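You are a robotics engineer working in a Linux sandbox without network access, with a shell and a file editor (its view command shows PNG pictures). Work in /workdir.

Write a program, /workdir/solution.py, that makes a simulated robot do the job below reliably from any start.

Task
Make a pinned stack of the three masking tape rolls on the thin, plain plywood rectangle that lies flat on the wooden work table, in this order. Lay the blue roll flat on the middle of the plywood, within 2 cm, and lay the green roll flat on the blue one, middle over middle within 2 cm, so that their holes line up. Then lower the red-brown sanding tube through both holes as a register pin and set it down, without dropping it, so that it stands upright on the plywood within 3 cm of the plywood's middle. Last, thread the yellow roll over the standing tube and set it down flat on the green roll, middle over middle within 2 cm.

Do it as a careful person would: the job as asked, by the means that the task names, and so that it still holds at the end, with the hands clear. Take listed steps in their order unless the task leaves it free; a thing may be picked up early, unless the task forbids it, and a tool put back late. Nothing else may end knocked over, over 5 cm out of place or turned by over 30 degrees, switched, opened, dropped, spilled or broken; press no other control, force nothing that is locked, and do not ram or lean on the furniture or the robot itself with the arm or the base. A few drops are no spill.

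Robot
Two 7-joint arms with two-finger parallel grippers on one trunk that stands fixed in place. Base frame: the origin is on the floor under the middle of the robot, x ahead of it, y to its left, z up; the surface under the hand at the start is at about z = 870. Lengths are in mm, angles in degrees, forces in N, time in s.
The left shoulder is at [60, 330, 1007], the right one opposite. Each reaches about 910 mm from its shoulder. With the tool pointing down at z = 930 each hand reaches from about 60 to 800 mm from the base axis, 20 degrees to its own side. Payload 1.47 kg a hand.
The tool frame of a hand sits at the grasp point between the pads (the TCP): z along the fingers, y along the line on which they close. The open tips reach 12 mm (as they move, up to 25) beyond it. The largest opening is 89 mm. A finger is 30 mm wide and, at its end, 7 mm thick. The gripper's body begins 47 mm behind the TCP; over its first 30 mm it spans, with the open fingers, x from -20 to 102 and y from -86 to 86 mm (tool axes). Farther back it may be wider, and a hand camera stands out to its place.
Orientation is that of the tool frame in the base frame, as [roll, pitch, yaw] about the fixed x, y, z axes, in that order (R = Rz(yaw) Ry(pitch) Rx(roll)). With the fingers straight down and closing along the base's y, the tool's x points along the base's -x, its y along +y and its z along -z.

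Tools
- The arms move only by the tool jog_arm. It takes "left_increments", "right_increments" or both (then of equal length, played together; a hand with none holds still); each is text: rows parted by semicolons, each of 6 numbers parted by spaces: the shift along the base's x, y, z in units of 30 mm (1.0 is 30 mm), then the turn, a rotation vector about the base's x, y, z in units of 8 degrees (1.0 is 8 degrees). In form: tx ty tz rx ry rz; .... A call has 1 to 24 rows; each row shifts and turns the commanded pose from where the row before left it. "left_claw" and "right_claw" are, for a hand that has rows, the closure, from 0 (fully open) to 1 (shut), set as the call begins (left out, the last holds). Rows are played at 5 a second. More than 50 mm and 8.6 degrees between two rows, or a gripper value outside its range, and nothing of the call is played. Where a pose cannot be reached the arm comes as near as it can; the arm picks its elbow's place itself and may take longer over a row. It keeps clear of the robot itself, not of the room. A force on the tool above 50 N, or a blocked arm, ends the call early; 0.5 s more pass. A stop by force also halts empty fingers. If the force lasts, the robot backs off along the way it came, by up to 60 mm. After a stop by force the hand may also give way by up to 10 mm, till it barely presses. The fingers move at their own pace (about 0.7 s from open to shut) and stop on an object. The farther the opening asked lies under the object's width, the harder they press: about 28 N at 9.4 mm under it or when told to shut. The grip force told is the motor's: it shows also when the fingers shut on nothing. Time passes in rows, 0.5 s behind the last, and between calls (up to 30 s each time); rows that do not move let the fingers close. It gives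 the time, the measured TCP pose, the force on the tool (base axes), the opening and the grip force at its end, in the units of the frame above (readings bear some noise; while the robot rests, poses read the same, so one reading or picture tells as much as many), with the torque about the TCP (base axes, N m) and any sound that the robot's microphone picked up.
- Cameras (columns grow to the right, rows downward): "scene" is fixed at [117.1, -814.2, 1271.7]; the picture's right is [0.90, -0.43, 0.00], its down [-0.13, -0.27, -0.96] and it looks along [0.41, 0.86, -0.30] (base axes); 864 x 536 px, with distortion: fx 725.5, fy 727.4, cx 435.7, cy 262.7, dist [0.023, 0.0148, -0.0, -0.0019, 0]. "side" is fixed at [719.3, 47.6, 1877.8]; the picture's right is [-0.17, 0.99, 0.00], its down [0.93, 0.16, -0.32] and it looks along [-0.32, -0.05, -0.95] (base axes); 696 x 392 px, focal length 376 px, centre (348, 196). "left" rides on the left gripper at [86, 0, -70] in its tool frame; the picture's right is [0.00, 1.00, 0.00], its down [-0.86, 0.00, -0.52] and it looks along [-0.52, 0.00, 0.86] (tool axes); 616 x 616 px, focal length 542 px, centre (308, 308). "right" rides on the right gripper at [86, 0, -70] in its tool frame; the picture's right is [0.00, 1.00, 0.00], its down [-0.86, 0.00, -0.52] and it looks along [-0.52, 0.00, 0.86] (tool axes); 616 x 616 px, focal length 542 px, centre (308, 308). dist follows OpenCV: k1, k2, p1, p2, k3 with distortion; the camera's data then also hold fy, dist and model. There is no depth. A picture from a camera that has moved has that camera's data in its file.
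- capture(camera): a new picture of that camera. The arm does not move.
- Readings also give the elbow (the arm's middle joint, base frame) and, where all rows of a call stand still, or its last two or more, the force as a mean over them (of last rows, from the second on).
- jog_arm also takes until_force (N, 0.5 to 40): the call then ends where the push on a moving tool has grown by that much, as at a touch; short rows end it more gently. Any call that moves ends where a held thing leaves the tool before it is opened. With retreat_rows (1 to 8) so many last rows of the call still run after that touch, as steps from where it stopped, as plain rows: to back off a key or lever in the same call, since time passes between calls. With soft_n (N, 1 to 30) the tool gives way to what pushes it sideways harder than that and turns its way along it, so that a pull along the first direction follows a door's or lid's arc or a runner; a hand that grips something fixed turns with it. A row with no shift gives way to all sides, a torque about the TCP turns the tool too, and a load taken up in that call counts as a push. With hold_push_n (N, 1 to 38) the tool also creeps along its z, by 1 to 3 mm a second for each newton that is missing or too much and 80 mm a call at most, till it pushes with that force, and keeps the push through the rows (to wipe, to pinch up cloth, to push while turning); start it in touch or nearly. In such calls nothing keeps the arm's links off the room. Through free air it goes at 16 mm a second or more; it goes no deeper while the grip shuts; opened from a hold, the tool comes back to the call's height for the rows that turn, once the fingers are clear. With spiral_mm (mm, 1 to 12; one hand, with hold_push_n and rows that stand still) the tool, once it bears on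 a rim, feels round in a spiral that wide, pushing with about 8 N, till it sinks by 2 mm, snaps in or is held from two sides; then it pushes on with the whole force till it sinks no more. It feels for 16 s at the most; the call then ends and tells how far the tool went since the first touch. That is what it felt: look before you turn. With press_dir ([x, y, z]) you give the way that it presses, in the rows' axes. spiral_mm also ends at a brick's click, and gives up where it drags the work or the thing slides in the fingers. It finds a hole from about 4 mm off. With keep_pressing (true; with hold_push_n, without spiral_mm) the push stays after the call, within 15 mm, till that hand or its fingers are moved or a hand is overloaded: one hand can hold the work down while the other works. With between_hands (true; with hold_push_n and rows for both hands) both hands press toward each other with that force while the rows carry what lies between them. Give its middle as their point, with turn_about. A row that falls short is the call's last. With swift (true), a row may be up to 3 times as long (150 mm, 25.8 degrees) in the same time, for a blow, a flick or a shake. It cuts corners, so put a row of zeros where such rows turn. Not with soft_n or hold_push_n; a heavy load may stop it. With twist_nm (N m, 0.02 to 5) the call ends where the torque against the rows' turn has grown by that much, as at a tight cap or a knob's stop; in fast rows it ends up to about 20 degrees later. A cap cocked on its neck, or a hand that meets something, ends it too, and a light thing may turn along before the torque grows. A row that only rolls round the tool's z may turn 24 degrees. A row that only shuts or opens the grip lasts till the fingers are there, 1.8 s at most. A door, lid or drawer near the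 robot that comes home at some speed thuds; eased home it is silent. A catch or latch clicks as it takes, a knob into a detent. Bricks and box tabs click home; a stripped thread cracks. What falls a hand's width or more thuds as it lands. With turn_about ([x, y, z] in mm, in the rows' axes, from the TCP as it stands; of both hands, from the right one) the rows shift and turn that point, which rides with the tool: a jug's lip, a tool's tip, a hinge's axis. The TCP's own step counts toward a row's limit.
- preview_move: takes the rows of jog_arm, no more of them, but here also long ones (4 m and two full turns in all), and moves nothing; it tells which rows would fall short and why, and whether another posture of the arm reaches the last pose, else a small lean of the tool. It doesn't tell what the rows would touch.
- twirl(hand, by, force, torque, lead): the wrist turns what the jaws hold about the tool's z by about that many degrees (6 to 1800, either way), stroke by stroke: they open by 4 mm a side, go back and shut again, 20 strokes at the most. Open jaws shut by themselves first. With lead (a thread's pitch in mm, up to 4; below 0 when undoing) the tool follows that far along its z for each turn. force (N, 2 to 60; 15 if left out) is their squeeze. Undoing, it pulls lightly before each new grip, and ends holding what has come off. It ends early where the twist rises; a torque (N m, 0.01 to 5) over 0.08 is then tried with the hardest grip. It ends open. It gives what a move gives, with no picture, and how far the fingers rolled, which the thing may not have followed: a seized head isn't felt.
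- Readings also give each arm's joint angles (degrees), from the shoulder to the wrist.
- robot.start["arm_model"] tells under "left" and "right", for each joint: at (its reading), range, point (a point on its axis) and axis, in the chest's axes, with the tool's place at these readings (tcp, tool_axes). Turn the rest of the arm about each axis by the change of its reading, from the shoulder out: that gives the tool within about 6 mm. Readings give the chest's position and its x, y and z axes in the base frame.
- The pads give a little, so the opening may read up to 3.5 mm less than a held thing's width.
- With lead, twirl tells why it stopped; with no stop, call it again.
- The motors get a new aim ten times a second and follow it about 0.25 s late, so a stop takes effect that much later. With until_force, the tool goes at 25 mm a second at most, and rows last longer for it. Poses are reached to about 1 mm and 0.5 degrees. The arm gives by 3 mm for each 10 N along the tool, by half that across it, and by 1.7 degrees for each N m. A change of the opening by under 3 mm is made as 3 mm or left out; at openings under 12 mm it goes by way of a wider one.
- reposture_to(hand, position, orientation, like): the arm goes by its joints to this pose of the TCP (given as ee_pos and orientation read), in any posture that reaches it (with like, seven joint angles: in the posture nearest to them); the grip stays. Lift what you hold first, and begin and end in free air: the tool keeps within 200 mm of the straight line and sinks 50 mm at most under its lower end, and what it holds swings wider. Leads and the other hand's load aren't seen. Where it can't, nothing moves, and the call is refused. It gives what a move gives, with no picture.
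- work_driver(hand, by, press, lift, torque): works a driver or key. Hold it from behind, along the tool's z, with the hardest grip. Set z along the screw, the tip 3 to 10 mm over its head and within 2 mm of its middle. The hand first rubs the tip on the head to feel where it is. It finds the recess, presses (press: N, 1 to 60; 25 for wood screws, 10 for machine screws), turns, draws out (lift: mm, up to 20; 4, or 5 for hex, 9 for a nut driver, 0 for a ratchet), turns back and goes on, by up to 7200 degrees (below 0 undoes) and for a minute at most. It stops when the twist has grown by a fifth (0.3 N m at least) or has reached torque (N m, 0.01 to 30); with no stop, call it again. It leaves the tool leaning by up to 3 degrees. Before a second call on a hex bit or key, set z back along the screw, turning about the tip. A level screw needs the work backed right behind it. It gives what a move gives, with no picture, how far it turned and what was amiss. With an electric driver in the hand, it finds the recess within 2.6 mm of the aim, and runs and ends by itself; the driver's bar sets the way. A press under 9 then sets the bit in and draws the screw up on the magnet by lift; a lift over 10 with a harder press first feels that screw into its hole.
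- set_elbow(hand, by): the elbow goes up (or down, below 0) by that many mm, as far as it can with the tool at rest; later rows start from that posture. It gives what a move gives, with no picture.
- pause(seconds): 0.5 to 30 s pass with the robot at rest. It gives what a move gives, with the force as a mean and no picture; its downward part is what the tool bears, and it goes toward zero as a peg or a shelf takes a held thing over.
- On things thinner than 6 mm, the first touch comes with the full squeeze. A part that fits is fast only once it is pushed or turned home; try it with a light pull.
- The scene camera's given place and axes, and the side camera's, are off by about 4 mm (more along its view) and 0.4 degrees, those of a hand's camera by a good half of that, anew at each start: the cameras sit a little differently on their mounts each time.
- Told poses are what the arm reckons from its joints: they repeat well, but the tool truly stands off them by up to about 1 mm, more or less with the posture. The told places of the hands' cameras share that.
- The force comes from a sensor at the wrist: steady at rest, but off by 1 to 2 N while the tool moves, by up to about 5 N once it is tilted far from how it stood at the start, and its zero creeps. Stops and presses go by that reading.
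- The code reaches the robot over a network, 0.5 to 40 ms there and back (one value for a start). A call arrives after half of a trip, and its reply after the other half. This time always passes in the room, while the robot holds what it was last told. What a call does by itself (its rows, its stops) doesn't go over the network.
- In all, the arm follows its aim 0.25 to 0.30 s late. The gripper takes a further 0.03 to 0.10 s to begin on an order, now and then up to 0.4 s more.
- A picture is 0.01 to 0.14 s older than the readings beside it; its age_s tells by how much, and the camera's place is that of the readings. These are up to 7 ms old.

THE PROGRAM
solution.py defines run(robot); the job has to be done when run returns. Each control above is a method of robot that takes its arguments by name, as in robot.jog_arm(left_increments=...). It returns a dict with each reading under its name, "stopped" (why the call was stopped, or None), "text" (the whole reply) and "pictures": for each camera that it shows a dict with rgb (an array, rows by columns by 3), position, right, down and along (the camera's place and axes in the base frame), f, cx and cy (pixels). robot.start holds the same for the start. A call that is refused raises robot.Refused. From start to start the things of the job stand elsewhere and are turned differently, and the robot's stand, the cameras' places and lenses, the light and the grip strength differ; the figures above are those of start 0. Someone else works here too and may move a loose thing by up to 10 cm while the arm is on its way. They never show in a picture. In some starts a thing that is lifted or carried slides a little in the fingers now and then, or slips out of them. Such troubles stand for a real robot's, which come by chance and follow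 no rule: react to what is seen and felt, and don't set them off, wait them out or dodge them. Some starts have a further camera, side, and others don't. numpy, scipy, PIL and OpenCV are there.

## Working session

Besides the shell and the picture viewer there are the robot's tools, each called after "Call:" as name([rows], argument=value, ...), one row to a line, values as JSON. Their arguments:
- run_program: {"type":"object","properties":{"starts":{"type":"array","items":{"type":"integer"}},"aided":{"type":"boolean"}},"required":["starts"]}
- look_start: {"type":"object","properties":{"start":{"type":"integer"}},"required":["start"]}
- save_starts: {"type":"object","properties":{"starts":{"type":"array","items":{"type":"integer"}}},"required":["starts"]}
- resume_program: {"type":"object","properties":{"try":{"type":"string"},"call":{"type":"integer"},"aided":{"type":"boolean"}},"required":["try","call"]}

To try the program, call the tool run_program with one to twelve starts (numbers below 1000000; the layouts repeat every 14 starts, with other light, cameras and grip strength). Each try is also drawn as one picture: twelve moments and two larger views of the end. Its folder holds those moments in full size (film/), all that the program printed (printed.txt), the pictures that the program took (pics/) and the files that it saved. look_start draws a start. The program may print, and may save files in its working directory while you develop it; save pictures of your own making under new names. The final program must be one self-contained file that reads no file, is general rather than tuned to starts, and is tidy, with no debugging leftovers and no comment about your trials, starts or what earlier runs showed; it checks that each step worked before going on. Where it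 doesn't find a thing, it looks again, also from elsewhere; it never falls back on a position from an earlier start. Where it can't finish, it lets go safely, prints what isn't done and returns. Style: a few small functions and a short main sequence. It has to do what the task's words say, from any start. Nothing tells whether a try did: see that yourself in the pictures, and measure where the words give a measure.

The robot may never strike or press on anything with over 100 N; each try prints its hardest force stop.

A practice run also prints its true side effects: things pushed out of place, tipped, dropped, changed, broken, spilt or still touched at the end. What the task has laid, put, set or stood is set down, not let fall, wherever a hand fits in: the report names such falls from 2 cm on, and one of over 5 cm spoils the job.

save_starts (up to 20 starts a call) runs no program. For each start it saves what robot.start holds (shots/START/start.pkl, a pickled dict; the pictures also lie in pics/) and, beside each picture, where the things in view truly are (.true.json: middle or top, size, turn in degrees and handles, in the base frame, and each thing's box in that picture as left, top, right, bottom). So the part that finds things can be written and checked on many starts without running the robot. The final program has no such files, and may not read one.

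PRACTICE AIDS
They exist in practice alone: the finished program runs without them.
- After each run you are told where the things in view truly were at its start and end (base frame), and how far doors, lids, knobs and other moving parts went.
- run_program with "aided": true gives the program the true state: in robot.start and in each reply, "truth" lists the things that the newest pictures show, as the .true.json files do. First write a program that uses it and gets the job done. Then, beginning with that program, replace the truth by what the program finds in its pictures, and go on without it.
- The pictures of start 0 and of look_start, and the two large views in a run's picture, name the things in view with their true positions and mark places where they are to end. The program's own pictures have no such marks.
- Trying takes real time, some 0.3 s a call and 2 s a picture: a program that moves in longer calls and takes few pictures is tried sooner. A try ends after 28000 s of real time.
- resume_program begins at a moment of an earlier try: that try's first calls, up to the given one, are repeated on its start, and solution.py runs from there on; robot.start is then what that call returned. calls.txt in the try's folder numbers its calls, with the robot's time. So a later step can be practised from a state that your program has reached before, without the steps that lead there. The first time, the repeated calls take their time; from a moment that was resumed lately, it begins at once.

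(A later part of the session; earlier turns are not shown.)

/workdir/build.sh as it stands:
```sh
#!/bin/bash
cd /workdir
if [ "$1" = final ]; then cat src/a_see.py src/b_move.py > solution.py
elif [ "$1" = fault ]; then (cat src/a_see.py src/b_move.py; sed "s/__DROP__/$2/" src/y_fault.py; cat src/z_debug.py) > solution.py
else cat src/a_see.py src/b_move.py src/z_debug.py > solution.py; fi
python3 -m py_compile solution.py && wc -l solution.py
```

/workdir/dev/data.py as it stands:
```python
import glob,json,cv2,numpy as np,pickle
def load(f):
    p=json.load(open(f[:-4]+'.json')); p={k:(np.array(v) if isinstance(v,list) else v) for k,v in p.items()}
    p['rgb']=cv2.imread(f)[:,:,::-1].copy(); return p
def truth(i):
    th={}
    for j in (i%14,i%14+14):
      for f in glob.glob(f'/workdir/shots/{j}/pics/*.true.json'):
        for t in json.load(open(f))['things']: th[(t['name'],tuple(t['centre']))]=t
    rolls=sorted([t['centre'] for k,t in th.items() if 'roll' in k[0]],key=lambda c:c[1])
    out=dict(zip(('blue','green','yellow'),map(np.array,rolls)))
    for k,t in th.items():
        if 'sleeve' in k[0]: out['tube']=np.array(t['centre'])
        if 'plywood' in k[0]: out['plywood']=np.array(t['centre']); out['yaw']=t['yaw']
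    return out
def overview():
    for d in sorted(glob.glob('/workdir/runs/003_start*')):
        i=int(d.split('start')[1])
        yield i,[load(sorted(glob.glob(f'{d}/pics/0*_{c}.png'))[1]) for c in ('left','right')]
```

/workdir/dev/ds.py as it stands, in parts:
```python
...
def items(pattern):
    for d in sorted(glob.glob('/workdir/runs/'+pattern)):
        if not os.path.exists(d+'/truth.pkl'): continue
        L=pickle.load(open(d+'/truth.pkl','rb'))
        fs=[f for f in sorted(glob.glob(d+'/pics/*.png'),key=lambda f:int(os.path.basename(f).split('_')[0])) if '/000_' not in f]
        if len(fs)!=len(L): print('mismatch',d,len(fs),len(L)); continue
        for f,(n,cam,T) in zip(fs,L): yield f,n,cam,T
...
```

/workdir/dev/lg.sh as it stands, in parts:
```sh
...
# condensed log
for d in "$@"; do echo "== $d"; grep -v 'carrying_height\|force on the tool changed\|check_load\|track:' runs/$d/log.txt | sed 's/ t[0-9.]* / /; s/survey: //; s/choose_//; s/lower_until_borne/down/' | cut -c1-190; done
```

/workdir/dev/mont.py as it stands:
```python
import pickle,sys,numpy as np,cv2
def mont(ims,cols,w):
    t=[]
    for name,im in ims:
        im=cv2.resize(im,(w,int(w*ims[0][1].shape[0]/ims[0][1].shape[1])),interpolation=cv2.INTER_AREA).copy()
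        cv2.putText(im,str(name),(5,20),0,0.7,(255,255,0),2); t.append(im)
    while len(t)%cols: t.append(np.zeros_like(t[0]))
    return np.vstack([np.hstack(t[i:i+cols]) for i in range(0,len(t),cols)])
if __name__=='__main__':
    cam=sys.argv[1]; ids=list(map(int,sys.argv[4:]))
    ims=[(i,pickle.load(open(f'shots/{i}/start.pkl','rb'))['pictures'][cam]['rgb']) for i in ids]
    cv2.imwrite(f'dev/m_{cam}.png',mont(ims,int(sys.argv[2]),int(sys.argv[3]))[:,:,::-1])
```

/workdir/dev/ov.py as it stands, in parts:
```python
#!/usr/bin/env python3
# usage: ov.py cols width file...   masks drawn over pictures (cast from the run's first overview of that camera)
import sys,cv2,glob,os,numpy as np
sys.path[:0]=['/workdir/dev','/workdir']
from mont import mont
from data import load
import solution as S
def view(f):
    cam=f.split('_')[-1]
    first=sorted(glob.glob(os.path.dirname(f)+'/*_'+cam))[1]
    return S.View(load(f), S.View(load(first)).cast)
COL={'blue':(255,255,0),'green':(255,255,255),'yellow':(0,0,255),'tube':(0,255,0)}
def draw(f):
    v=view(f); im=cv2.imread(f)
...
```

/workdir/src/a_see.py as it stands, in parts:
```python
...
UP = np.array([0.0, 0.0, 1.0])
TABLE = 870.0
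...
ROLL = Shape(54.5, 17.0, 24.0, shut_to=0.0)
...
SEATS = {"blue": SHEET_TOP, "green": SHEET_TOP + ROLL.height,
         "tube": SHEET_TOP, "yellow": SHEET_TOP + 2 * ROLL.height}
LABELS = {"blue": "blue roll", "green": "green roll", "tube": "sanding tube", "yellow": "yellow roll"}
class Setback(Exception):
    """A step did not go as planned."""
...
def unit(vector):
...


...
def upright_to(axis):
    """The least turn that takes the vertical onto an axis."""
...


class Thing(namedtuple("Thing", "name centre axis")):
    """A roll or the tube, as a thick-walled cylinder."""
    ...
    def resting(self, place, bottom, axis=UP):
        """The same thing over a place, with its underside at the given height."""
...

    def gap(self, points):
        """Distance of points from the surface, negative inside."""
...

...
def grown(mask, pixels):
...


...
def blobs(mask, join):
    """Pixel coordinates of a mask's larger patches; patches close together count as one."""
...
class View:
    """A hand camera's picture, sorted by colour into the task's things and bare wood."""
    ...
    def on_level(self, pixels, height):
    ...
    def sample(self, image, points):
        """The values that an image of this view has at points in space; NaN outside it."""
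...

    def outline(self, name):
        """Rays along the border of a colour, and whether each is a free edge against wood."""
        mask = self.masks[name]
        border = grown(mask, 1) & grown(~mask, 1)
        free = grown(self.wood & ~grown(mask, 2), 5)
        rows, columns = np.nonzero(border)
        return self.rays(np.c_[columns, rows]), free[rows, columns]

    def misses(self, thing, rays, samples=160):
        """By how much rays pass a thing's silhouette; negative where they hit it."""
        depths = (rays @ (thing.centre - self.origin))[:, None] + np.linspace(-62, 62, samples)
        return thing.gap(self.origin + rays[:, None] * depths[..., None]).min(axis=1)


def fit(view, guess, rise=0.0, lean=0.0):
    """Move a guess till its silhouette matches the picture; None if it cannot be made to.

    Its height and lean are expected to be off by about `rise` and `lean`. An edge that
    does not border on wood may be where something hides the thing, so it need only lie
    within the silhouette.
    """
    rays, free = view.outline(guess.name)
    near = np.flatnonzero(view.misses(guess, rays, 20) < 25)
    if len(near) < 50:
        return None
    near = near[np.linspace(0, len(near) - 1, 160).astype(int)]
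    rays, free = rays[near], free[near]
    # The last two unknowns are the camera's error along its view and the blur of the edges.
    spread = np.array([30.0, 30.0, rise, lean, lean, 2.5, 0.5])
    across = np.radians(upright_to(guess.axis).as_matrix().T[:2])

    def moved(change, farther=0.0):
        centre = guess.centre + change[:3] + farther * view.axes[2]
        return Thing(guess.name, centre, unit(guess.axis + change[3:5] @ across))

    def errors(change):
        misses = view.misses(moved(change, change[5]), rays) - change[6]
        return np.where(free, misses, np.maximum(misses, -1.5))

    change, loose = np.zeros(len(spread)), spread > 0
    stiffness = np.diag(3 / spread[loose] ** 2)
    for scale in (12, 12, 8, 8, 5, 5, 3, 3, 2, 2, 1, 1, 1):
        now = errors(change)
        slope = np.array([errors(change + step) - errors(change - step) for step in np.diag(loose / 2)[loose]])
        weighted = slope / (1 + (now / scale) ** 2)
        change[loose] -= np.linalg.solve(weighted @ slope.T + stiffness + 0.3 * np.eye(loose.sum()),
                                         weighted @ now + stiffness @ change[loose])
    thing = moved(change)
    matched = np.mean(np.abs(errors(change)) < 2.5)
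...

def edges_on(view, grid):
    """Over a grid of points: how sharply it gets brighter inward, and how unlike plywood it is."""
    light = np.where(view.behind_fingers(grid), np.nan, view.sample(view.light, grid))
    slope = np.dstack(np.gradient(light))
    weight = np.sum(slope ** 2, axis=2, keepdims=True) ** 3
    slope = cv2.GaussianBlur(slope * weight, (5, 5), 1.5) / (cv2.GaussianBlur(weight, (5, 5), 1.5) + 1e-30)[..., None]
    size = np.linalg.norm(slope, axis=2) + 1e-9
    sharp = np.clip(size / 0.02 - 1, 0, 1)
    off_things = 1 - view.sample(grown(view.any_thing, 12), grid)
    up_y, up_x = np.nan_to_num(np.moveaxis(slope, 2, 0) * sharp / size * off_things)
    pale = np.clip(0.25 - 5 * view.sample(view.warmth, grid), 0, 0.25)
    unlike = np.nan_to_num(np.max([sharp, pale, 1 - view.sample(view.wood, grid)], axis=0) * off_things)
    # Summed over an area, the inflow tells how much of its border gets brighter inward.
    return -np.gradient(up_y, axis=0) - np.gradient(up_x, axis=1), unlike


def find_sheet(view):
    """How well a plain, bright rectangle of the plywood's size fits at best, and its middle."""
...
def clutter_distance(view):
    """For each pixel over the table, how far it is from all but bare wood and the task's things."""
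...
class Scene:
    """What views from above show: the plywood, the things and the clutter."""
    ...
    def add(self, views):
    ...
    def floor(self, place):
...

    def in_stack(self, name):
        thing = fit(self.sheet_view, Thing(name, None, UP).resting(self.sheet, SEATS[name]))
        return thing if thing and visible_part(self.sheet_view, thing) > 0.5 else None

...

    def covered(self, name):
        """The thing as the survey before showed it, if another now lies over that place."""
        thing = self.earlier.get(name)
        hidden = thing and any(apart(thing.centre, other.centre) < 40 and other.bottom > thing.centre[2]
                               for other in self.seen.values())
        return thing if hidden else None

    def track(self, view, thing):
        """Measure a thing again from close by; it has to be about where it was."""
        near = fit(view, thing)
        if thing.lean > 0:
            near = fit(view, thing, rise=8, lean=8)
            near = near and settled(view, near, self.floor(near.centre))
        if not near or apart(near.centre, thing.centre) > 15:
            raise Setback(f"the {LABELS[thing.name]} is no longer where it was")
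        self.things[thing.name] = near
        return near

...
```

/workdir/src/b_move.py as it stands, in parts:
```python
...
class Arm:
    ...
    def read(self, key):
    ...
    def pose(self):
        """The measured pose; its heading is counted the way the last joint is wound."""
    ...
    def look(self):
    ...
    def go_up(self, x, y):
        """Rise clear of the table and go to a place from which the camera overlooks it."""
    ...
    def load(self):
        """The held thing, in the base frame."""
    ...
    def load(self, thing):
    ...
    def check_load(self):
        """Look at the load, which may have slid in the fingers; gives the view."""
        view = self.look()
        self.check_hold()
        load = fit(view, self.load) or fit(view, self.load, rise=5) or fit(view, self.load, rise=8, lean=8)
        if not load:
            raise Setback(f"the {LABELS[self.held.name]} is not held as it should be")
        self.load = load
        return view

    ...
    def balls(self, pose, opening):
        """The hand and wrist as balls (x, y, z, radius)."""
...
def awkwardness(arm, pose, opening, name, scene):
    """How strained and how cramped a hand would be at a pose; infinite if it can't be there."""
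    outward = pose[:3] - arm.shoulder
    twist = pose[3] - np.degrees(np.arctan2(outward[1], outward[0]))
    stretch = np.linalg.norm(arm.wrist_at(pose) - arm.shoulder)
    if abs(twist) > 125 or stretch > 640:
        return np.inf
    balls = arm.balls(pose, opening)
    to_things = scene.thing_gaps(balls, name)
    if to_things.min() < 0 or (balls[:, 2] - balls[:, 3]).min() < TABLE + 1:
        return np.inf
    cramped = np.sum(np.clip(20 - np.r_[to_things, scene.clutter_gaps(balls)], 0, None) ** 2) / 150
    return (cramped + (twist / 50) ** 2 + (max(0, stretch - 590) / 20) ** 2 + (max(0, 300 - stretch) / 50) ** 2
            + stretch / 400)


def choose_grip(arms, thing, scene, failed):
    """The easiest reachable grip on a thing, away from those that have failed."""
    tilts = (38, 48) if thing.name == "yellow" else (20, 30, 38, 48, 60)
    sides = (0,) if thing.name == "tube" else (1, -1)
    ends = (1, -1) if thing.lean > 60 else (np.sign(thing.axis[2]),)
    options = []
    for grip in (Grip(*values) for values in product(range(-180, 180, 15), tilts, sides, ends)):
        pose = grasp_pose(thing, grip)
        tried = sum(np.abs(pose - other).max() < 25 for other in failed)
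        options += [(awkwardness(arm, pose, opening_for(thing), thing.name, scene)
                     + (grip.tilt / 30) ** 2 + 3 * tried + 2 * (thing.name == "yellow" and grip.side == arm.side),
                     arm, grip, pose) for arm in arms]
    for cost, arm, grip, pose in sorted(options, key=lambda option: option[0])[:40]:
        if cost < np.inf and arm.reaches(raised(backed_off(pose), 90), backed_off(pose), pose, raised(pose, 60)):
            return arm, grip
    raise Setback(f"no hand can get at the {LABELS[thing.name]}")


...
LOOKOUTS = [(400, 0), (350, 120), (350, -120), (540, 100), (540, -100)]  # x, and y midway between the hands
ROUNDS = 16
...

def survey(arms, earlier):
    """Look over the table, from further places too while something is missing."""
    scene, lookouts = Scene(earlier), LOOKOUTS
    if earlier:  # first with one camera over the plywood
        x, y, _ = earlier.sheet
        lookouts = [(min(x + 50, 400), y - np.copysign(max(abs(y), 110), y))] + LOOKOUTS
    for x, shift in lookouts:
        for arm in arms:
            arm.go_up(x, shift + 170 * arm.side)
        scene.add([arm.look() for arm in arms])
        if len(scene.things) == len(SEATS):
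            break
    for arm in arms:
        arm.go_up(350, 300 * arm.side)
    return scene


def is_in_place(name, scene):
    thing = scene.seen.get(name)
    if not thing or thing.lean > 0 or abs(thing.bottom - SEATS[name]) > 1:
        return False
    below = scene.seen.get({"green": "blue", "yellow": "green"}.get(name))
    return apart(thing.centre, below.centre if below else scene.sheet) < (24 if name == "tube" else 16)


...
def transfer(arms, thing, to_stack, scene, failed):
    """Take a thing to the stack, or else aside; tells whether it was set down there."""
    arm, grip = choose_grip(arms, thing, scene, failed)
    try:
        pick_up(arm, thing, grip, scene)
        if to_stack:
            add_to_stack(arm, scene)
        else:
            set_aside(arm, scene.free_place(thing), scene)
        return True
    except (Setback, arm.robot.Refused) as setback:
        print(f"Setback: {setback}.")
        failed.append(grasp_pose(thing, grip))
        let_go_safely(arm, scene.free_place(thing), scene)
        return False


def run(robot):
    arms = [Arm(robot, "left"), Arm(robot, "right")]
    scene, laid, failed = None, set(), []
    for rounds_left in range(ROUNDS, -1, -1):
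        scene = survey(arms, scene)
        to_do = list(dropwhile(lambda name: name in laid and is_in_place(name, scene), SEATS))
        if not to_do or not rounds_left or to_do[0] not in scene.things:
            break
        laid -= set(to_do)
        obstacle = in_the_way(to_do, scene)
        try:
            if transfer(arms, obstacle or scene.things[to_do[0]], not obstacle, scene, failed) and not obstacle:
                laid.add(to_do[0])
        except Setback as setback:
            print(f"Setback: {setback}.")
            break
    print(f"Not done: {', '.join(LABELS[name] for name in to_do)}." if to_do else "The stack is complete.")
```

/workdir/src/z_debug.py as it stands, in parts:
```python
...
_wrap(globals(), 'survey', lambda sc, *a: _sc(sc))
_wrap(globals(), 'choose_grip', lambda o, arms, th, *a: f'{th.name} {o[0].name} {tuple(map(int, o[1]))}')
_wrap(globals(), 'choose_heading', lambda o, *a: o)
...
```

```bash
cd /workdir; sed -n '/DROP yellow/,$p' runs/008_start22/log.txt | grep -v carrying_h | sed 's/ t[0-9.]* / /' | cut -c1-220 | head -24; echo; sed -n '/DROP yellow/,$p' runs/008_start20/log.txt | grep -v carrying_h | sed 's/ t[0-9.]* / /' | cut -c1-220 | head -40
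```

```text
DROP yellow at 0.75 centre [ 505.   81. 1018.] bottom 135
Setback: dropped on purpose.
#259 survey: sheet [448.   58.9 876. ] 0.60 views 2 yellow[489 67 914]44; tube[423 51 931]0; green[437 47 912]0; blue[446 54 888]0
#260 choose_grip: yellow right (60, 38, -1, 1)
#264 track: yellow[492 71 925] lean45.9 err[1.7 2.2 3.7] tilt46
Setback: the yellow roll is no longer where it was.
#279 survey: sheet [448.   57.1 876. ] 0.60 views 2 yellow[489 67 917]44; tube[423 52 931]0; green[437 48 912]0; blue[446 54 888]0
#280 choose_grip: yellow left (-15, 38, 1, 1)
#284 track: yellow[489 69 922] lean46.9 err[-0.7 0.2 1.3] tilt46
#287 track: yellow[492 71 925] lean46.5 err[1.9 2.0 3.8] tilt46
#292 check_load: yellow[473 76 950] lean46.6 err[0.3 5.9 2.9] tilt49 held[-25.8 38.5 22.5] w12.8 g28.2
#293 choose_heading: 20
   #298 stopped: stopped in row 11 (left hand): the force on the tool changed by as much as  F [0.0, 0.0, -0.4] w 12.3 []
#298 lower_until_borne: bottom-seat 1.3 J[49 15 -35 121 -43 20 75]
#310 survey: sheet [448.   58.6 876. ] 0.74 views 2 yellow[651 152 882]0; tube[429 55 931]0; green[425 48 912]0; blue[446 54 888]0
#311 choose_grip: tube left (-30, 20, 0, 1)
Setback: the sanding tube is no longer where it was.
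#324 survey: sheet [448.  59. 876.] 0.74 views 2 yellow[651 152 882]0; tube[429 56 931]0; green[424 48 912]0; blue[446 54 888]0
#325 choose_grip: tube right (45, 20, 0, 1)
Setback: the sanding tube is no longer where it was.
#338 survey: sheet [448.   58.4 876. ] 0.77 views 2 yellow[651 152 882]0; tube[429 55 931]0; green[424 48 912]0; blue[446 54 888]0
#339 choose_grip: tube left (-60, 20, 0, 1)
Setback: the sanding tube is no longer where it was.
#352 survey: sheet [448.   58.2 876. ] 0.76 views 2 yellow[651 152 882]0; tube[429 54 931]0; green[424 48 912]0; blue[446 54 888]0

DROP yellow at 0.52 centre [ 511.    9. 1017.] bottom 135
Setback: dropped on purpose.
#239 survey: sheet [ 380.  -138.3  876. ] 0.79 views 2 yellow[498 -13 892]4; tube[384 -139 931]0; green[377 -139 912]0; blue[380 -140 888]0
#240 choose_grip: yellow right (45, 38, 1, 1)
#244 track: yellow[501 -13 895] lean4.0 err[1.6 0.9 9.4] tilt4
#247 track: yellow[501 -13 895] lean4.7 err[1.6 1.3 9.3] tilt4
#252 check_load: yellow[489 -19 919] lean4.8 err[-1.1 2.6 15.2] tilt9 held[-19.6 40.3 15.6] w12.9 g27.9
#253 choose_heading: 90
#257 check_load: yellow[373 -143 1016] lean0.2 err[-3.0 -1.1 15.1] tilt6 held[-20.1 40.4 15.3] w12.9 g28.1
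#257 track: tube[384 -139 931] lean0.0 err[1.4 -0.2 0.0] tilt0
#261 check_load: yellow[375 -143 1011] lean0.3 err[-2.5 -2.0 15.4] tilt7 held[-20.4 40.5 15.0] w12.9 g27.7
#261 track: tube[384 -139 931] lean0.0 err[1.5 -0.3 0.0] tilt0
#265 check_load: yellow[373 -142 951] lean0.3 err[-4.7 -0.3 12.9] tilt2 held[-19.8 39.9 15.4] w12.5 g27.8
   #266 stopped: stopped in row 5 (right hand): the force on the tool changed by as much as  F [-0.3, 0.3, 1.1] w 12.5 []
Setback: the yellow roll did not come to rest where it should.
#267 choose_heading: 50
   #271 stopped: stopped in row 5 (right hand): the force on the tool changed by as much as  F [-0.8, -0.5, 0.7] w 12.5 []
   #272 stopped: stopped in row 3 (right hand): the force on the tool changed by as much as  F [-0.8, -0.6, 0.6] w 12.5 []
#284 survey: sheet [ 380. -134.  876.] 0.95 views 2 yellow[543 16 882]0; tube[384 -139 931]0; green[377 -139 912]0; blue[380 -140 888]0
#285 choose_grip: yellow left (-45, 38, -1, 1)
#289 track: yellow[541 17 882] lean0.0 err[-2.7 0.1 0.0] tilt0
#292 track: yellow[541 17 882] lean0.0 err[-2.9 0.0 0.0] tilt0
#297 check_load: yellow[537 18 907] lean0.0 err[-2.8 -0.2 -0.1] tilt0 held[-11.1 -42.1 19.1] w17.2 g27.9
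#298 choose_heading: -60
#302 check_load: yellow[373 -140 1017] lean0.2 err[-2.9 1.2 -1.0] tilt1 held[-10.6 -42.2 19.5] w17.2 g28.1
#302 track: tube[381 -139 931] lean0.0 err[-2.3 0.2 0.0] tilt0
#306 check_load: yellow[370 -139 1011] lean0.2 err[-3.3 1.1 -0.6] tilt1 held[-10.6 -42.1 19.5] w16.8 g28.0
#306 track: tube[380 -139 931] lean0.0 err[-2.5 0.3 0.0] tilt0
#310 check_load: yellow[370 -140 950] lean0.3 err[-1.6 0.1 -0.9] tilt0 held[-9.4 -42.6 20.5] w16.8 g27.3
   #311 stopped: stopped in row 13 (left hand): the force on the tool changed by as much as  F [1.0, -0.2, 1.2] w 16.8 []
#311 lower_until_borne: bottom-seat -0.5 J[86 0 -26 136 -3 6 3]
#323 survey: sheet [ 382.  -134.9  876. ] 0.96 views 2 yellow[374 -140 936]0; tube[384 -139 931]0; green[377 -139 912]0; blue[380 -140 888]0
The stack is complete.
# lowest elbows {'left': [-53.9, 483.0, 1234.8], 'right': [5.0, -552.1, 1196.9]}
```

```bash
cd /workdir; sed -n '219,227p' runs/008_start21/calls.txt; ls runs/008_start21/pics | sed -n '1,200p' | awk -F_ '$1>=180 && $1<=232' | grep json | while read f; do python3 -c "
import json,sys;j=json.load(open('runs/008_start21/pics/$f'));print('$f',[round(x) for x in j['position']])" 2>/dev/null; done | head; cat dev/ds.py; cat dev/t9.py; python3 - <<'E'
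import sys
sys.path[:0]=['/workdir/dev']
from ds import items
import json
for f,n,cam,T in items('008_start21'):
    if 180<n<234: print(f[-22:],n,cam,[round(x) for x in json.load(open(f[:-4]+'.json'))['position']])
E
```

```text
219 318.8 s preview_move
220 320.0 s jog_arm
221 324.5 s jog_arm
222 325.5 s pause
223 325.5 s capture
224 327.6 s jog_arm
225 330.6 s jog_arm
226 331.5 s jog_arm
227 332.5 s pause
186_left.json [384, 112, 1448]
188_right.json [382, -227, 1450]
196_right.json [483, 281, 1212]
199_right.json [478, 276, 1121]
205_right.json [479, 305, 1098]
217_left.json [381, 144, 1450]
219_right.json [380, -227, 1450]
226_right.json [270, 286, 1197]
232_left.json [384, 110, 1449]
"""Labelled pictures from aided runs."""
import sys,glob,pickle,os,numpy as np
sys.path[:0]=['/workdir/dev','/workdir']
from data import load
def items(pattern):
    for d in sorted(glob.glob('/workdir/runs/'+pattern)):
        if not os.path.exists(d+'/truth.pkl'): continue
        L=pickle.load(open(d+'/truth.pkl','rb'))
        fs=[f for f in sorted(glob.glob(d+'/pics/*.png'),key=lambda f:int(os.path.basename(f).split('_')[0])) if '/000_' not in f]
        if len(fs)!=len(L): print('mismatch',d,len(fs),len(L)); continue
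        for f,(n,cam,T) in zip(fs,L): yield f,n,cam,T
if __name__=='__main__':
    S=set()
    for f,n,cam,T in items('00[56]*'):
        for t in T or []:
            if ('roll' in t['name'] or 'sleeve' in t['name'] or 'plywood' in t['name']) and t['tilt']==0: S.add((t['name'],tuple(map(float,t['size']))))
    print(S); print(T[0])
"""Stiff and loose fits from near the truth over all labelled pictures."""
import sys,os,pickle,numpy as np,cv2,types
sys.path[:0]=['/workdir/dev']
src=open('/workdir/src/a_see.py').read().replace("    return thing if matched","    DBG[:]=[matched,bare,change[5],change[6],free.mean(),thing,np.mean(np.log1p(errors(change)[free]**2))]\n    return thing if matched")
S=types.ModuleType('solution'); S.DBG=[]; exec(src,S.__dict__); sys.modules['solution']=S
from ds import items
from ov import view
from multiprocessing import Pool
cv2.setNumThreads(1)
def job(a):
    f,n,cam,T=a; v=view(f); out=[]; rng=np.random.default_rng(n)
    for t in T:
        if 'roll' not in t['name'] and 'sleeve' not in t['name']: continue
        if t['tilt']>2: continue
        c=np.array(t['centre']); names=['tube'] if 'sleeve' in t['name'] else ['blue','green','yellow']
        if len(names)>1 and c[2] in (888,912) and any('plywood' in u['name'] and np.hypot(*(np.array(u['centre'])-c)[:2])<25 for u in T): names=['blue' if c[2]==888 else 'green']
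        vp,name=max((S.visible_part(v,S.Thing(nm,c,S.UP)),nm) for nm in names)
        if vp<0.3: continue
        g=S.Thing(name,c+np.r_[rng.uniform(-6,6,2),0],S.UP); S.DBG[:]=[]
        ok=S.fit(v,g) is not None
        if not S.DBG: continue
        D=list(S.DBG); dist=np.linalg.norm(c-v.origin)
        lo=S.fit(v,g,8,8) if dist<160 else None
        out.append(dict(f=f,name=name,ok=ok,vp=vp,dist=dist,matched=D[0],bare=D[1],depth=D[2],blur=D[3],free=D[4],cost=D[6],err=D[5].centre-c,c=c,lo=lo and (lo.centre-c,lo.lean,v.axes@(lo.axis-S.UP))))
    return out
if __name__=='__main__':
    its=list(items(sys.argv[1]))[::int(sys.argv[2])]
    with Pool(2) as P: R=[r for o in P.map(job,its) for r in o]
    pickle.dump(R,open('/workdir/dev/fits.pkl','wb'))
    np.set_printoptions(precision=2,suppress=True,linewidth=200)
    for name in S.SEATS:
        for lo,hi in ((0,160),(160,400),(400,900)):
            r=[x for x in R if x['name']==name and lo<x['dist']<=hi]
            if r: print(name,hi,len(r),'fail',sum(not x['ok'] for x in r),'matched',np.percentile([x['matched'] for x in r],[0,5,50]),'depth',np.percentile([x['depth'] for x in r],[0,50,100]),'blur',np.median([x['blur'] for x in r]).round(2),'err',np.percentile([np.hypot(*x['err'][:2]) for x in r],[50,95,100]))
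        r=[x['lo'] for x in R if x['name']==name and x['lo']]
        print('   loose: lean',np.percentile([x[1] for x in r],[50,90,100]),'dz',np.percentile([x[0][2] for x in r],[0,50,100]),'axis err cam',np.degrees(np.mean([x[2] for x in r],0)),np.degrees(np.std([x[2] for x in r],0)))
    for x in [x for x in R if not x['ok'] or np.hypot(*x['err'][:2])>9][:25]: print(x['f'][14:],x['name'],x['c'],f"vp{x['vp']:.2f} d{x['dist']:.0f} m{x['matched']:.2f} b{x['bare']:.2f} z{x['depth']:.1f}",x['err'],x['ok'])
rt21/pics/217_left.png 186 left [381, 144, 1450]
t21/pics/219_right.png 188 right [380, -227, 1450]
t21/pics/226_right.png 195 right [270, 286, 1197]
rt21/pics/232_left.png 200 left [384, 110, 1449]
t21/pics/234_right.png 202 right [381, -227, 1450]
t21/pics/242_right.png 209 right [275, 260, 1205]
rt21/pics/247_left.png 214 left [383, 112, 1450]
t21/pics/249_right.png 216 right [381, -227, 1451]
t21/pics/257_right.png 223 right [252, 284, 1182]
rt21/pics/262_left.png 228 left [378, 93, 1459]
t21/pics/264_right.png 230 right [335, 44, 1321]
```

```bash
cd /workdir; python3 - <<'E'
p='src/a_see.py'; s=open(p).read()
a=s.index('    def outline(self, name):'); b=s.index('def edges_on(')
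new='''    def misses(self, thing, rays, samples=160):
        """By how much rays pass a thing's silhouette; negative where they hit it."""
        depths = (rays @ (thing.centre - self.origin))[:, None] + np.linspace(-62, 62, samples)
        return thing.gap(self.origin + rays[:, None] * depths[..., None]).min(axis=1)

    def share(self, mask, thing):
        """How much of a thing lies within a mask of this view."""
        return np.mean(self.sample(mask, thing.balls()[:, :3]) > 0.5)


class Outline:
    """The border of a thing's colour in one view, near where the thing is guessed to be."""

    def __init__(self, view, guess):
        mask = view.masks[guess.name]
        rows, columns = np.nonzero(grown(mask, 1) & grown(~mask, 1))
        rays = view.rays(np.c_[columns, rows])
        near = np.flatnonzero(view.misses(guess, rays, 20) < 25)
        self.view, self.found = view, len(near) >= 50
        if self.found:
            near = near[np.linspace(0, len(near) - 1, 160).astype(int)]
            self.rays = rays[near]
            self.on_wood = grown(view.wood & ~grown(mask, 2), 5)[rows[near], columns[near]]

    def errors(self, thing, flaws):
        """How far it is off a thing's silhouette, given the camera's misplacement and its blur.

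        Where it does not border on wood, something may hide the thing, so there it need
        only lie within the silhouette.
        """
        shifted = thing._replace(centre=thing.centre + flaws[:3] @ self.view.axes)
        misses = self.view.misses(shifted, self.rays) - flaws[3]
        return np.where(self.on_wood, misses, np.maximum(misses, -1.5))


def least_errors(errors, spread):
    """Values of about the given spread that make most of the errors small."""
    values, loose = np.zeros(len(spread)), spread > 0
    stiffness = np.diag(3 / spread[loose] ** 2)
    for scale in (12, 12, 8, 8, 5, 5, 3, 3, 2, 2, 1, 1, 1):
        now = errors(values)
        slope = np.array([errors(values + step) - errors(values - step) for step in np.diag(loose / 2)[loose]])
        weighted = slope / (1 + (now / scale) ** 2)
        values[loose] -= np.linalg.solve(weighted @ slope.T + stiffness + 0.3 * np.eye(loose.sum()),
                                         weighted @ now + stiffness @ values[loose])
    return values


def fit(views, guess, rise=0.0, lean=0.0):
    """Move a guess till its silhouette matches the views; None if it cannot be made to.

    Its height and lean are expected to be off by about `rise` and `lean`. The first
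    view tells its place; the cameras of the others may be a little off from that one.
    """
    first, *others = (Outline(view, guess) for view in views)
    if not first.found:
        return None
    outlines = [first] + [outline for outline in others if outline.found][:2]
    across = np.radians(upright_to(guess.axis).as_matrix().T[:2])

    def moved(change):
        return Thing(guess.name, guess.centre + change[:3], unit(guess.axis + change[3:5] @ across))

    def errors(change):
        return np.concatenate([outline.errors(moved(change), flaws)
                               for outline, flaws in zip(outlines, change[5:].reshape(-1, 4))])

    change = least_errors(errors, np.r_[30, 30, rise, lean, lean, 0, 0, 2.5, 0.5, [3, 3, 2.5, 0.5] * (len(outlines) - 1)])
    thing = moved(change)
    matched = np.mean(np.abs(errors(change)) < 2.5)
    bare = np.mean([view.share(view.wood & ~view.masks[thing.name], thing) for view in views])
    return thing if matched > 0.85 and bare < 0.1 and np.abs(change[5:]).max() < 12 else None


def settled(views, thing, floor):
    """Fit a thing anew as resting squarely on a floor, or on rolls lying there; None if it does not."""
    if thing.name == "tube":
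        level, slack = floor, 30
    else:
        level, slack = floor + ROLL.height * max(0, round((thing.centre[2] - floor) / ROLL.height - 0.5)), 9
    if thing.lean < 7:
        rest = thing.resting(thing.centre, level)
    elif thing.name == "tube" and thing.lean > 75:
        rest = thing.resting(thing.centre, level, unit(thing.axis * [1, 1, 0]))
    else:
        return None
    return fit(views, rest) if abs(rest.centre[2] - thing.centre[2]) < slack else None


def guesses(view, name):
    """Ways in which the patches of a thing's colour could be that thing."""
    for pixels in blobs(view.masks[name], 8):
        thing = Thing(name, np.zeros(3), UP)
        points = view.on_level(pixels, TABLE + thing.half_height)[:, :2].astype(np.float32)
        middle = np.array(cv2.minEnclosingCircle(points)[0])
        lengthwise = np.r_[np.linalg.eigh(np.cov(points.T))[1][:, 1], 0]
        sideways = np.cross(lengthwise, UP)
        toward = lengthwise if name == "tube" else sideways
        for axis in (UP, toward, unit(UP + toward), unit(UP - toward)):
            yield thing.resting(middle, TABLE, axis)


'''
s=s[:a]+new+s[b:]
a=s.index('    def in_stack(self, name):'); b=s.index('    def covered(')
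s=s[:a]+'''    def led_by(self, view):
        return [view] + [other for other in reversed(self.views) if other is not view]

    def in_stack(self, name):
        thing = fit(self.led_by(self.sheet_view), Thing(name, None, UP).resting(self.sheet, SEATS[name]))
        return thing if thing and self.sheet_view.share(self.sheet_view.masks[name], thing) > 0.5 else None

    def anywhere(self, name):
        """Find a thing wherever it is: at best resting squarely, else however it leans."""
        leaning = None
        for view in sorted(self.views, key=lambda view: -view.masks[name].sum()):
            for guess in guesses(view, name):
                thing = fit(self.led_by(view), guess, rise=15, lean=15)
                if thing and thing.bottom > TABLE - 30 and view.share(view.masks[name], thing) > 0.45:
                    if resting := settled(self.led_by(view), thing, self.floor(thing.centre)):
                        return resting
                    leaning = leaning or thing
            if leaning:
                return leaning
        return None

'''+s[b:]
s=s.replace('''        near = fit(view, thing)
        if thing.lean > 0:
            near = fit(view, thing, rise=8, lean=8)
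            near = near and settled(view, near, self.floor(near.centre))
''','''        if thing.lean == 0:
            near = fit([view], thing)
        else:
            near = fit(self.led_by(view), thing, rise=8, lean=8)
            near = near and (settled(self.led_by(view), near, self.floor(near.centre)) or near)
''')
s=s.replace("- balls[:, 3]\n\n\n    def free_place","- balls[:, 3]\n\n    def free_place")
open(p,'w').write(s)

p='src/b_move.py'; s=open(p).read()
s=s.replace("load = fit(view, self.load) or fit(view, self.load, rise=5) or fit(view, self.load, rise=8, lean=8)",
 "load = fit([view], self.load) or fit([view], self.load, rise=5) or fit([view], self.load, rise=8, lean=8)")
a=s.index('def survey('); b=s.index('def is_in_place(')
s=s[:a]+'''def go_up(arms, x, y, spacing):
    """Bring both hands up, on either side of y; the one that makes way for the other goes first."""
    for arm in sorted(arms, key=lambda arm: arm.side * (arm.pose[1] - y)):
        arm.go_up(x, y + arm.side * spacing / 2)


def survey(arms, earlier, least_views):
    """Look over the table, from further places too while something is missing."""
    scene, lookouts = Scene(earlier), LOOKOUTS
    if earlier:  # first with one camera over the plywood
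        x, y, _ = earlier.sheet
        lookouts = [(min(x + 50, 400), y - np.copysign(max(abs(y), 110), y))] + LOOKOUTS
    for x, y in lookouts:
        go_up(arms, x, y, spacing=340)
        scene.views += [arm.look() for arm in arms]
        if len(scene.views) >= least_views and scene.find_all():
            break
    go_up(arms, 350, 0, spacing=600)
    return scene


'''+s[b:]
open(p,'w').write(s)
E
grep -n "def add" -A16 src/a_see.py; cat dev/ov.py | head -20; cat dev/data.py | head -30
```

```text
327:    def add(self, views):
328-        for view in views:
329-            self.views.append(view)
330-            self.clutter.append(clutter_distance(view))
331-            score, middle = find_sheet(view)
332-            if score > self.sheet_score:
333-                self.sheet, self.sheet_view, self.sheet_score = middle, view, score
334-        self.seen = {}
335-        for name in reversed(SEATS if self.sheet_view else {}):
336-            thing = self.covered(name) or self.in_stack(name) or self.anywhere(name)
337-            if thing:
338-                self.seen[name] = thing
339-        self.things = dict(self.seen)
340-
341-    def floor(self, place):
342-        return SHEET_TOP if apart(place, self.sheet) < 120 else TABLE
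343-
#!/usr/bin/env python3
# usage: ov.py cols width file...   masks drawn over pictures (cast from the run's first overview of that camera)
import sys,cv2,glob,os,numpy as np
sys.path[:0]=['/workdir/dev','/workdir']
from mont import mont
from data import load
import solution as S
def view(f):
    cam=f.split('_')[-1]
    first=sorted(glob.glob(os.path.dirname(f)+'/*_'+cam))[1]
    return S.View(load(f), S.View(load(first)).cast)
COL={'blue':(255,255,0),'green':(255,255,255),'yellow':(0,0,255),'tube':(0,255,0)}
def draw(f):
    v=view(f); im=cv2.imread(f)
    im[~v.wood & ~np.any(list(v.masks.values()),axis=0)]//=2
    for n,m in v.masks.items():
        cs,_=cv2.findContours(m.astype(np.uint8),cv2.RETR_LIST,cv2.CHAIN_APPROX_NONE); cv2.drawContours(im,cs,-1,COL[n],1)
    return im
if __name__=='__main__':
    ims=[(f.replace('runs/','').replace('/pics','').replace('.png','').replace('_start',':'),draw(f)) for f in sys.argv[3:]]
import glob,json,cv2,numpy as np,pickle
def load(f):
    p=json.load(open(f[:-4]+'.json')); p={k:(np.array(v) if isinstance(v,list) else v) for k,v in p.items()}
    p['rgb']=cv2.imread(f)[:,:,::-1].copy(); return p
def truth(i):
    th={}
    for j in (i%14,i%14+14):
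      for f in glob.glob(f'/workdir/shots/{j}/pics/*.true.json'):
        for t in json.load(open(f))['things']: th[(t['name'],tuple(t['centre']))]=t
    rolls=sorted([t['centre'] for k,t in th.items() if 'roll' in k[0]],key=lambda c:c[1])
    out=dict(zip(('blue','green','yellow'),map(np.array,rolls)))
    for k,t in th.items():
        if 'sleeve' in k[0]: out['tube']=np.array(t['centre'])
        if 'plywood' in k[0]: out['plywood']=np.array(t['centre']); out['yaw']=t['yaw']
    return out
def overview():
    for d in sorted(glob.glob('/workdir/runs/003_start*')):
        i=int(d.split('start')[1])
        yield i,[load(sorted(glob.glob(f'{d}/pics/0*_{c}.png'))[1]) for c in ('left','right')]
```

```bash
cd /workdir; python3 - <<'E'
p='src/a_see.py'; s=open(p).read()
a=s.index('    def add(self, views):'); b=s.index('    def floor(')
s=s[:a]+'''    def add(self, view):
        self.views.append(view)
        self.clutter.append(clutter_distance(view))
        score, middle = find_sheet(view)
        if score > self.sheet_score:
            self.sheet, self.sheet_view, self.sheet_score = middle, view, score

    def find_things(self):
        """Tells whether the plywood and all the things were found."""
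        self.seen = {}
        for name in reversed(SEATS if self.sheet_view else {}):
            if thing := self.covered(name) or self.in_stack(name) or self.anywhere(name):
                self.seen[name] = thing
        self.things = dict(self.seen)
        return len(self.seen) == len(SEATS)

'''+s[b:]
open(p,'w').write(s)
p='src/b_move.py'; s=open(p).read()
s=s.replace('''        scene.views += [arm.look() for arm in arms]
        if len(scene.views) >= least_views and scene.find_all():''','''        for arm in arms:
            scene.add(arm.look())
        if len(scene.views) >= least_views and scene.find_things():''')
s=s.replace('''    scene, laid, failed = None, set(), []
    for rounds_left in range(ROUNDS, -1, -1):
        scene = survey(arms, scene)
''','''    scene, laid, failed, went_well = None, set(), [], True
    for rounds_left in range(ROUNDS, -1, -1):
        scene = survey(arms, scene, least_views=2 if went_well else 6)
''')
a=s.index('        try:\n            if transfer('); b=s.index('    print(f"Not done')
s=s[:a]+'''        went_well = transfer(arms, obstacle or scene.things[to_do[0]], not obstacle, scene, failed)
        if went_well and not obstacle:
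            laid.add(to_do[0])
'''+s[b:]
s=s.replace('''    arm, grip = choose_grip(arms, thing, scene, failed)
    try:
''','''    arm, grip = choose_grip(arms, thing, scene, failed)
    if not arm:
        print(f"Setback: no hand can get at the {LABELS[thing.name]}.")
        return False
    try:
''')
s=s.replace('''    raise Setback(f"no hand can get at the {LABELS[thing.name]}")''','''    return None, None''')
open(p,'w').write(s)
p='src/z_debug.py'; s=open(p).read()
s=s.replace("f'{th.name} {o[0].name} {tuple(map(int, o[1]))}')","o[0] and f'{th.name} {o[0].name} {tuple(map(int, o[1]))}')")
open(p,'w').write(s)
E
./build.sh
cat > dev/t10.py <<'E'
"""Replay all surveys of logged runs and compare with the truth."""
import sys,os,glob,json,time,numpy as np,cv2
sys.path[:0]=['/workdir/dev','/workdir']
import solution as S
from ds import items
from data import load
from multiprocessing import Pool
cv2.setNumThreads(1)
def job(d):
    groups=[];last=None;cast={}
    for f,n,cam,T in items(os.path.basename(d)):
        high=json.load(open(f[:-4]+'.json'))['position'][2]>1400
        if high:
            if not last: groups.append([])
            groups[-1].append((f,n,cam,T))
        last=high
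    sc=None;out=[];worst=0;tt=0
    for g in groups[:int(os.environ.get('N',99))]:
        sc=S.Scene(sc)
        for f,n,cam,T in g:
            v=S.View(load(f),cast.get(cam)); cast[cam]=v.cast; sc.add(v)
        t0=time.time(); ok=sc.find_things(); tt=max(tt,time.time()-t0)
        TT=[t for _,_,_,T in g for t in T or []]
        msg=[] if ok else ['MISSING '+str(set(S.SEATS)-set(sc.seen))]
        for name,th in sc.seen.items():
            c=[t for t in TT if ('sleeve' if name=='tube' else 'roll') in t['name']]
            if not c: continue
            t=min(c,key=lambda t:np.linalg.norm(t['centre']-th.centre)); e=th.centre-t['centre']; tl=min(t['tilt'],180-t['tilt'])
            if th is sc.earlier.get(name): continue
            if np.linalg.norm(e)>9 or abs(th.lean-tl)>3 or th.lean>0: msg.append(f'{name} {np.array(t["centre"])} err{e.round()} lean {th.lean:.0f}/{tl}')
            else: worst=max(worst,np.linalg.norm(e))
        if msg: out.append(f'{d[14:]} #{g[-1][1]} v{len(g)} '+'; '.join(msg))
    return out+[f'{d[14:]}: {len(groups)} surveys worst {worst:.1f} t{tt:.1f}']
if __name__=='__main__':
    with Pool(2) as P: R=P.map(job,[d for a in sys.argv[1:] for d in sorted(glob.glob('/workdir/runs/'+a))],1)
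    print('\n'.join(l for r in R for l in r[:-1])); print(' | '.join(r[-1] for r in R))
E
export OMP_NUM_THREADS=1; time N=10 python3 dev/t10.py '008*'
```

```text
884 solution.py
008_start20 #39 v2 blue [ 537. -118.  886.] err[ 3.  0. -4.] lean 0/4
008_start20 #237 v2 yellow [499. -14. 886.] err[1. 0. 7.] lean 4/4
008_start21 #125 v2 green [405.  48. 898.] err[ 2.  2. -4.] lean 18/18
008_start21 #188 v2 tube [368. 238. 889.] err[ 3.  4. -0.] lean 90/90
008_start21 #202 v2 tube [368. 238. 889.] err[ 3.  4. -0.] lean 90/90
008_start21 #216 v2 tube [368. 238. 889.] err[ 3.  4. -0.] lean 90/90
008_start21 #228 v1 tube [368. 238. 889.] err[ 3.  5. -0.] lean 90/90
008_start22 #257 v2 yellow [490.  69. 921.] err[-2. -1.  3.] lean 45/46; tube [419.  48. 930.] err[-4. -0. 20.] lean 29/41
008_start22 #277 v2 yellow [490.  69. 921.] err[-2. -1.  4.] lean 45/46; tube [419.  48. 930.] err[-4.  0. 21.] lean 30/41
008_start23 #259 v2 yellow [420. -91. 919.] err[ 1. -1.  4.] lean 41/41
008_start20: 10 surveys worst 4.2 t4.4 | 008_start21: 18 surveys worst 5.7 t5.1 | 008_start22: 17 surveys worst 4.0 t6.8 | 008_start23: 10 surveys worst 5.4 t4.0
real	1m53.955s
user	3m7.790s
sys	0m1.052s
```

```bash
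cd /workdir; export OMP_NUM_THREADS=1; time python3 dev/t10.py '00[567]*' ; N=17 python3 dev/t10.py 008_start22 | tail -8; grep -n "DROP" -B1 -A3 runs/008_start21/log.txt | sed -n '13,20p' | cut -c1-120;  grep "DROP yellow" -B2 runs/008_start22/log.txt | cut -c1-120
```

```text
005_start3 #8 v2 MISSING {'tube'}
007_start404 #177 v2 MISSING {'blue', 'green', 'yellow'}
005_start0: 11 surveys worst 2.6 t3.6 | 005_start10: 10 surveys worst 6.4 t3.1 | 005_start2: 5 surveys worst 3.7 t6.1 | 005_start3: 11 surveys worst 5.1 t3.8 | 005_start5: 5 surveys worst 6.8 t3.6 | 005_start7: 5 surveys worst 3.3 t3.5 | 006_start11: 5 surveys worst 5.4 t2.3 | 006_start12: 5 surveys worst 2.8 t3.3 | 006_start13: 6 surveys worst 5.3 t4.0 | 006_start14: 6 surveys worst 1.6 t2.7 | 006_start15: 5 surveys worst 2.9 t2.9 | 006_start16: 7 surveys worst 3.0 t3.7 | 006_start17: 5 surveys worst 4.5 t7.5 | 006_start4: 5 surveys worst 6.2 t3.5 | 006_start6: 5 surveys worst 4.6 t3.4 | 006_start9: 5 surveys worst 2.6 t4.3 | 007_start101: 6 surveys worst 3.8 t7.3 | 007_start1010: 5 surveys worst 4.8 t4.0 | 007_start1111: 5 surveys worst 5.5 t2.9 | 007_start1212: 6 surveys worst 4.6 t3.0 | 007_start202: 6 surveys worst 8.0 t4.5 | 007_start303: 5 surveys worst 6.2 t4.5 | 007_start404: 6 surveys worst 7.2 t6.2 | 007_start505: 5 surveys worst 5.0 t3.1 | 007_start606: 5 surveys worst 2.6 t3.8 | 007_start707: 5 surveys worst 7.3 t3.1 | 007_start808: 5 surveys worst 3.9 t3.8 | 007_start909: 6 surveys worst 4.3 t3.9
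008_start22 #308 v2 tube [411.  49. 927.] err[18.  6.  4.] lean 0/48
008_start22 #322 v2 tube [411.  49. 927.] err[-3.  2. 32.] lean 31/48
008_start22 #336 v2 tube [411.  49. 927.] err[-4.  1. 30.] lean 31/48
008_start22 #350 v2 tube [411.  49. 927.] err[-4.  1. 32.] lean 31/48
008_start22 #364 v2 tube [411.  49. 927.] err[19.  5.  4.] lean 0/48
008_start22 #378 v2 tube [411.  49. 927.] err[18.  7.  4.] lean 0/48
008_start22 #392 v2 tube [411.  49. 927.] err[-4.  2. 30.] lean 31/48
008_start22: 17 surveys worst 4.0 t5.9
52-#176 t255.1 carrying_height: 1005.0
53:DROP tube at 0.16 centre [ 453.  239. 1060.] bottom 135
54-Setback: dropped on purpose.
55-#190 t275.0 survey: sheet [312.   51.5 876. ] 0.66 views 2 yellow[699 156 882]0; tube[372 231 950]41; green[308 55 91
56-#191 t275.0 choose_grip: tube right (45, 20, 0, 1)
#243 t352.8 choose_heading: -20
#243 t352.8 carrying_height: 1005.0
DROP yellow at 0.75 centre [ 505.   81. 1018.] bottom 135
real	7m7.646s
user	12m5.267s
sys	0m3.500s
```

```bash
cd /workdir; export OMP_NUM_THREADS=1; cat > dev/t11.py <<'E'
import sys,os,json,types,numpy as np,cv2
sys.path[:0]=['/workdir/dev']
src=open('/workdir/src/a_see.py').read().replace("    return thing if matched","    print('  fit',thing.name,rise,thing.centre.round(),round(thing.lean),'m',(np.abs(errors(change))<2.5).reshape(len(outlines),-1).mean(1).round(2),'bare',[round(view.share(view.wood & ~view.masks[thing.name], thing),2) for view in views],change[5:].round(1))\n    return thing if matched")
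S=types.ModuleType('solution'); exec(src,S.__dict__); sys.modules['solution']=S
np.set_printoptions(suppress=True,linewidth=200)
from ds import items
from ov import view
sc=S.Scene(None); fs=[]
for f,n,cam,T in items(sys.argv[1]):
    if int(sys.argv[2])<=n<=int(sys.argv[3]): sc.add(view(f)); fs.append(f)
print(fs)
for name in sys.argv[4:]: print(name, sc.in_stack(name) or sc.anywhere(name))
E
python3 dev/t11.py 005_start3 0 8 tube; python3 dev/t11.py 007_start404 172 177 yellow; python3 dev/t11.py 008_start22 318 322 tube
```

```text
['/workdir/runs/005_start3/pics/008_left.png', '/workdir/runs/005_start3/pics/010_right.png']
  fit tube 15 [294. 373. 925.] 6 m [1.] bare [np.float64(0.0), np.float64(0.0)] [ 0.   0.   0.2 -0.1]
  fit tube 15 [296. 371. 873.] 87 m [0.74] bare [np.float64(0.4), np.float64(0.0)] [ 0.   0.   0.4 -0.6]
  fit tube 15 [272. 390. 913.] 28 m [1.] bare [np.float64(0.0), np.float64(0.0)] [ 0.   0.  -0.2 -0.1]
  fit tube 15 [281. 376. 923.] 48 m [1.] bare [np.float64(0.0), np.float64(0.0)] [ 0.   0.   0.1 -0.2]
tube None
['/workdir/runs/007_start404/pics/207_left.png', '/workdir/runs/007_start404/pics/209_right.png']
  fit yellow 0.0 [347. -75. 936.] 0 m [1.   0.64] bare [np.float64(0.0), np.float64(0.0)] [ 0.   0.  -2.2  0.7  4.8 -0.4 -1.9 -0.3]
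  fit yellow 15 [345. -73. 912.] 34 m [0.99 0.61] bare [np.float64(0.0), np.float64(0.02)] [  0.    0.   -5.4   2.3 -11.9  -2.4   4.6  -0.3]
  fit yellow 15 [356. -73. 962.] 58 m [0.89 0.67] bare [np.float64(0.0), np.float64(0.0)] [ 0.   0.  -1.2  0.1 -0.8 -0.1  0.5 -2. ]
  fit yellow 15 [344. -72. 911.] 20 m [1.   0.49] bare [np.float64(0.0), np.float64(0.0)] [  0.    0.   -6.3   2.2 -16.2  -2.9   5.7  -0.4]
  fit yellow 15 [347. -76. 941.] 21 m [0.98 0.64] bare [np.float64(0.0), np.float64(0.0)] [ 0.   0.  -0.5  0.6 -0.1 -1.4  0.6 -1.7]
  fit yellow 15 [393. -96. 938.] 51 m [0.79 0.52] bare [np.float64(0.07), np.float64(0.65)] [ 0.   0.   2.8  0.3  0.8 17.9 -4.4  0.7]
  fit yellow 15 [ 376. -101.  936.] 76 m [0.62 0.84] bare [np.float64(0.21), np.float64(0.3)] [ 0.   0.  -0.1 -2.2 -4.3  7.6 -1.1 -0.5]
  fit yellow 15 [391. -99. 957.] 49 m [0.82 0.61] bare [np.float64(0.11), np.float64(0.65)] [ 0.   0.   2.1  0.2  1.8  7.6 -3.1  0. ]
  fit yellow 15 [ 384. -100.  969.] 52 m [0.69 0.51] bare [np.float64(0.14), np.float64(0.58)] [ 0.   0.  -0.3 -0.7  1.1  2.6 -2.6  0.4]
yellow None
['/workdir/runs/008_start22/pics/362_left.png', '/workdir/runs/008_start22/pics/364_right.png']
  fit tube 0.0 [429.  57. 931.] 0 m [0.89 0.78] bare [np.float64(0.0), np.float64(0.0)] [ 0.   0.  -2.7  1.1 -6.3 -6.8 -2.7  0.9]
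  fit tube 15 [408.  51. 959.] 31 m [0.98 0.99] bare [np.float64(0.0), np.float64(0.0)] [ 0.   0.  -0.4  0.2  2.7  0.   0.1  0.6]
  fit tube 15 [413.  48. 926.] 57 m [1.   0.98] bare [np.float64(0.0), np.float64(0.0)] [ 0.   0.   1.   0.8 -1.9 10.9 -2.2  0.4]
  fit tube 15 [411.  49. 936.] 46 m [1. 1.] bare [np.float64(0.0), np.float64(0.0)] [ 0.   0.   0.4  0.6 -0.3  6.7 -0.6  0.1]
  fit tube 15 [413.  49. 935.] 82 m [0.96 0.89] bare [np.float64(0.0), np.float64(0.0)] [ 0.   0.  -0.9  0.9  6.9 -1.4  1.1  1.3]
tube Thing(name='tube', centre=array([407.69528342,  50.91332215, 959.02418658]), axis=array([-0.51072695, -0.02451204,  0.85939347]))
```

```bash
cd /workdir; python3 dev/ov.py 3 420 runs/005_start3/pics/008_left.png runs/007_start404/pics/207_left.png runs/007_start404/pics/209_right.png runs/008_start22/pics/362_left.png runs/008_start22/pics/364_right.png runs/008_start21/pics/217_left.png
```

```text
(no output)
```

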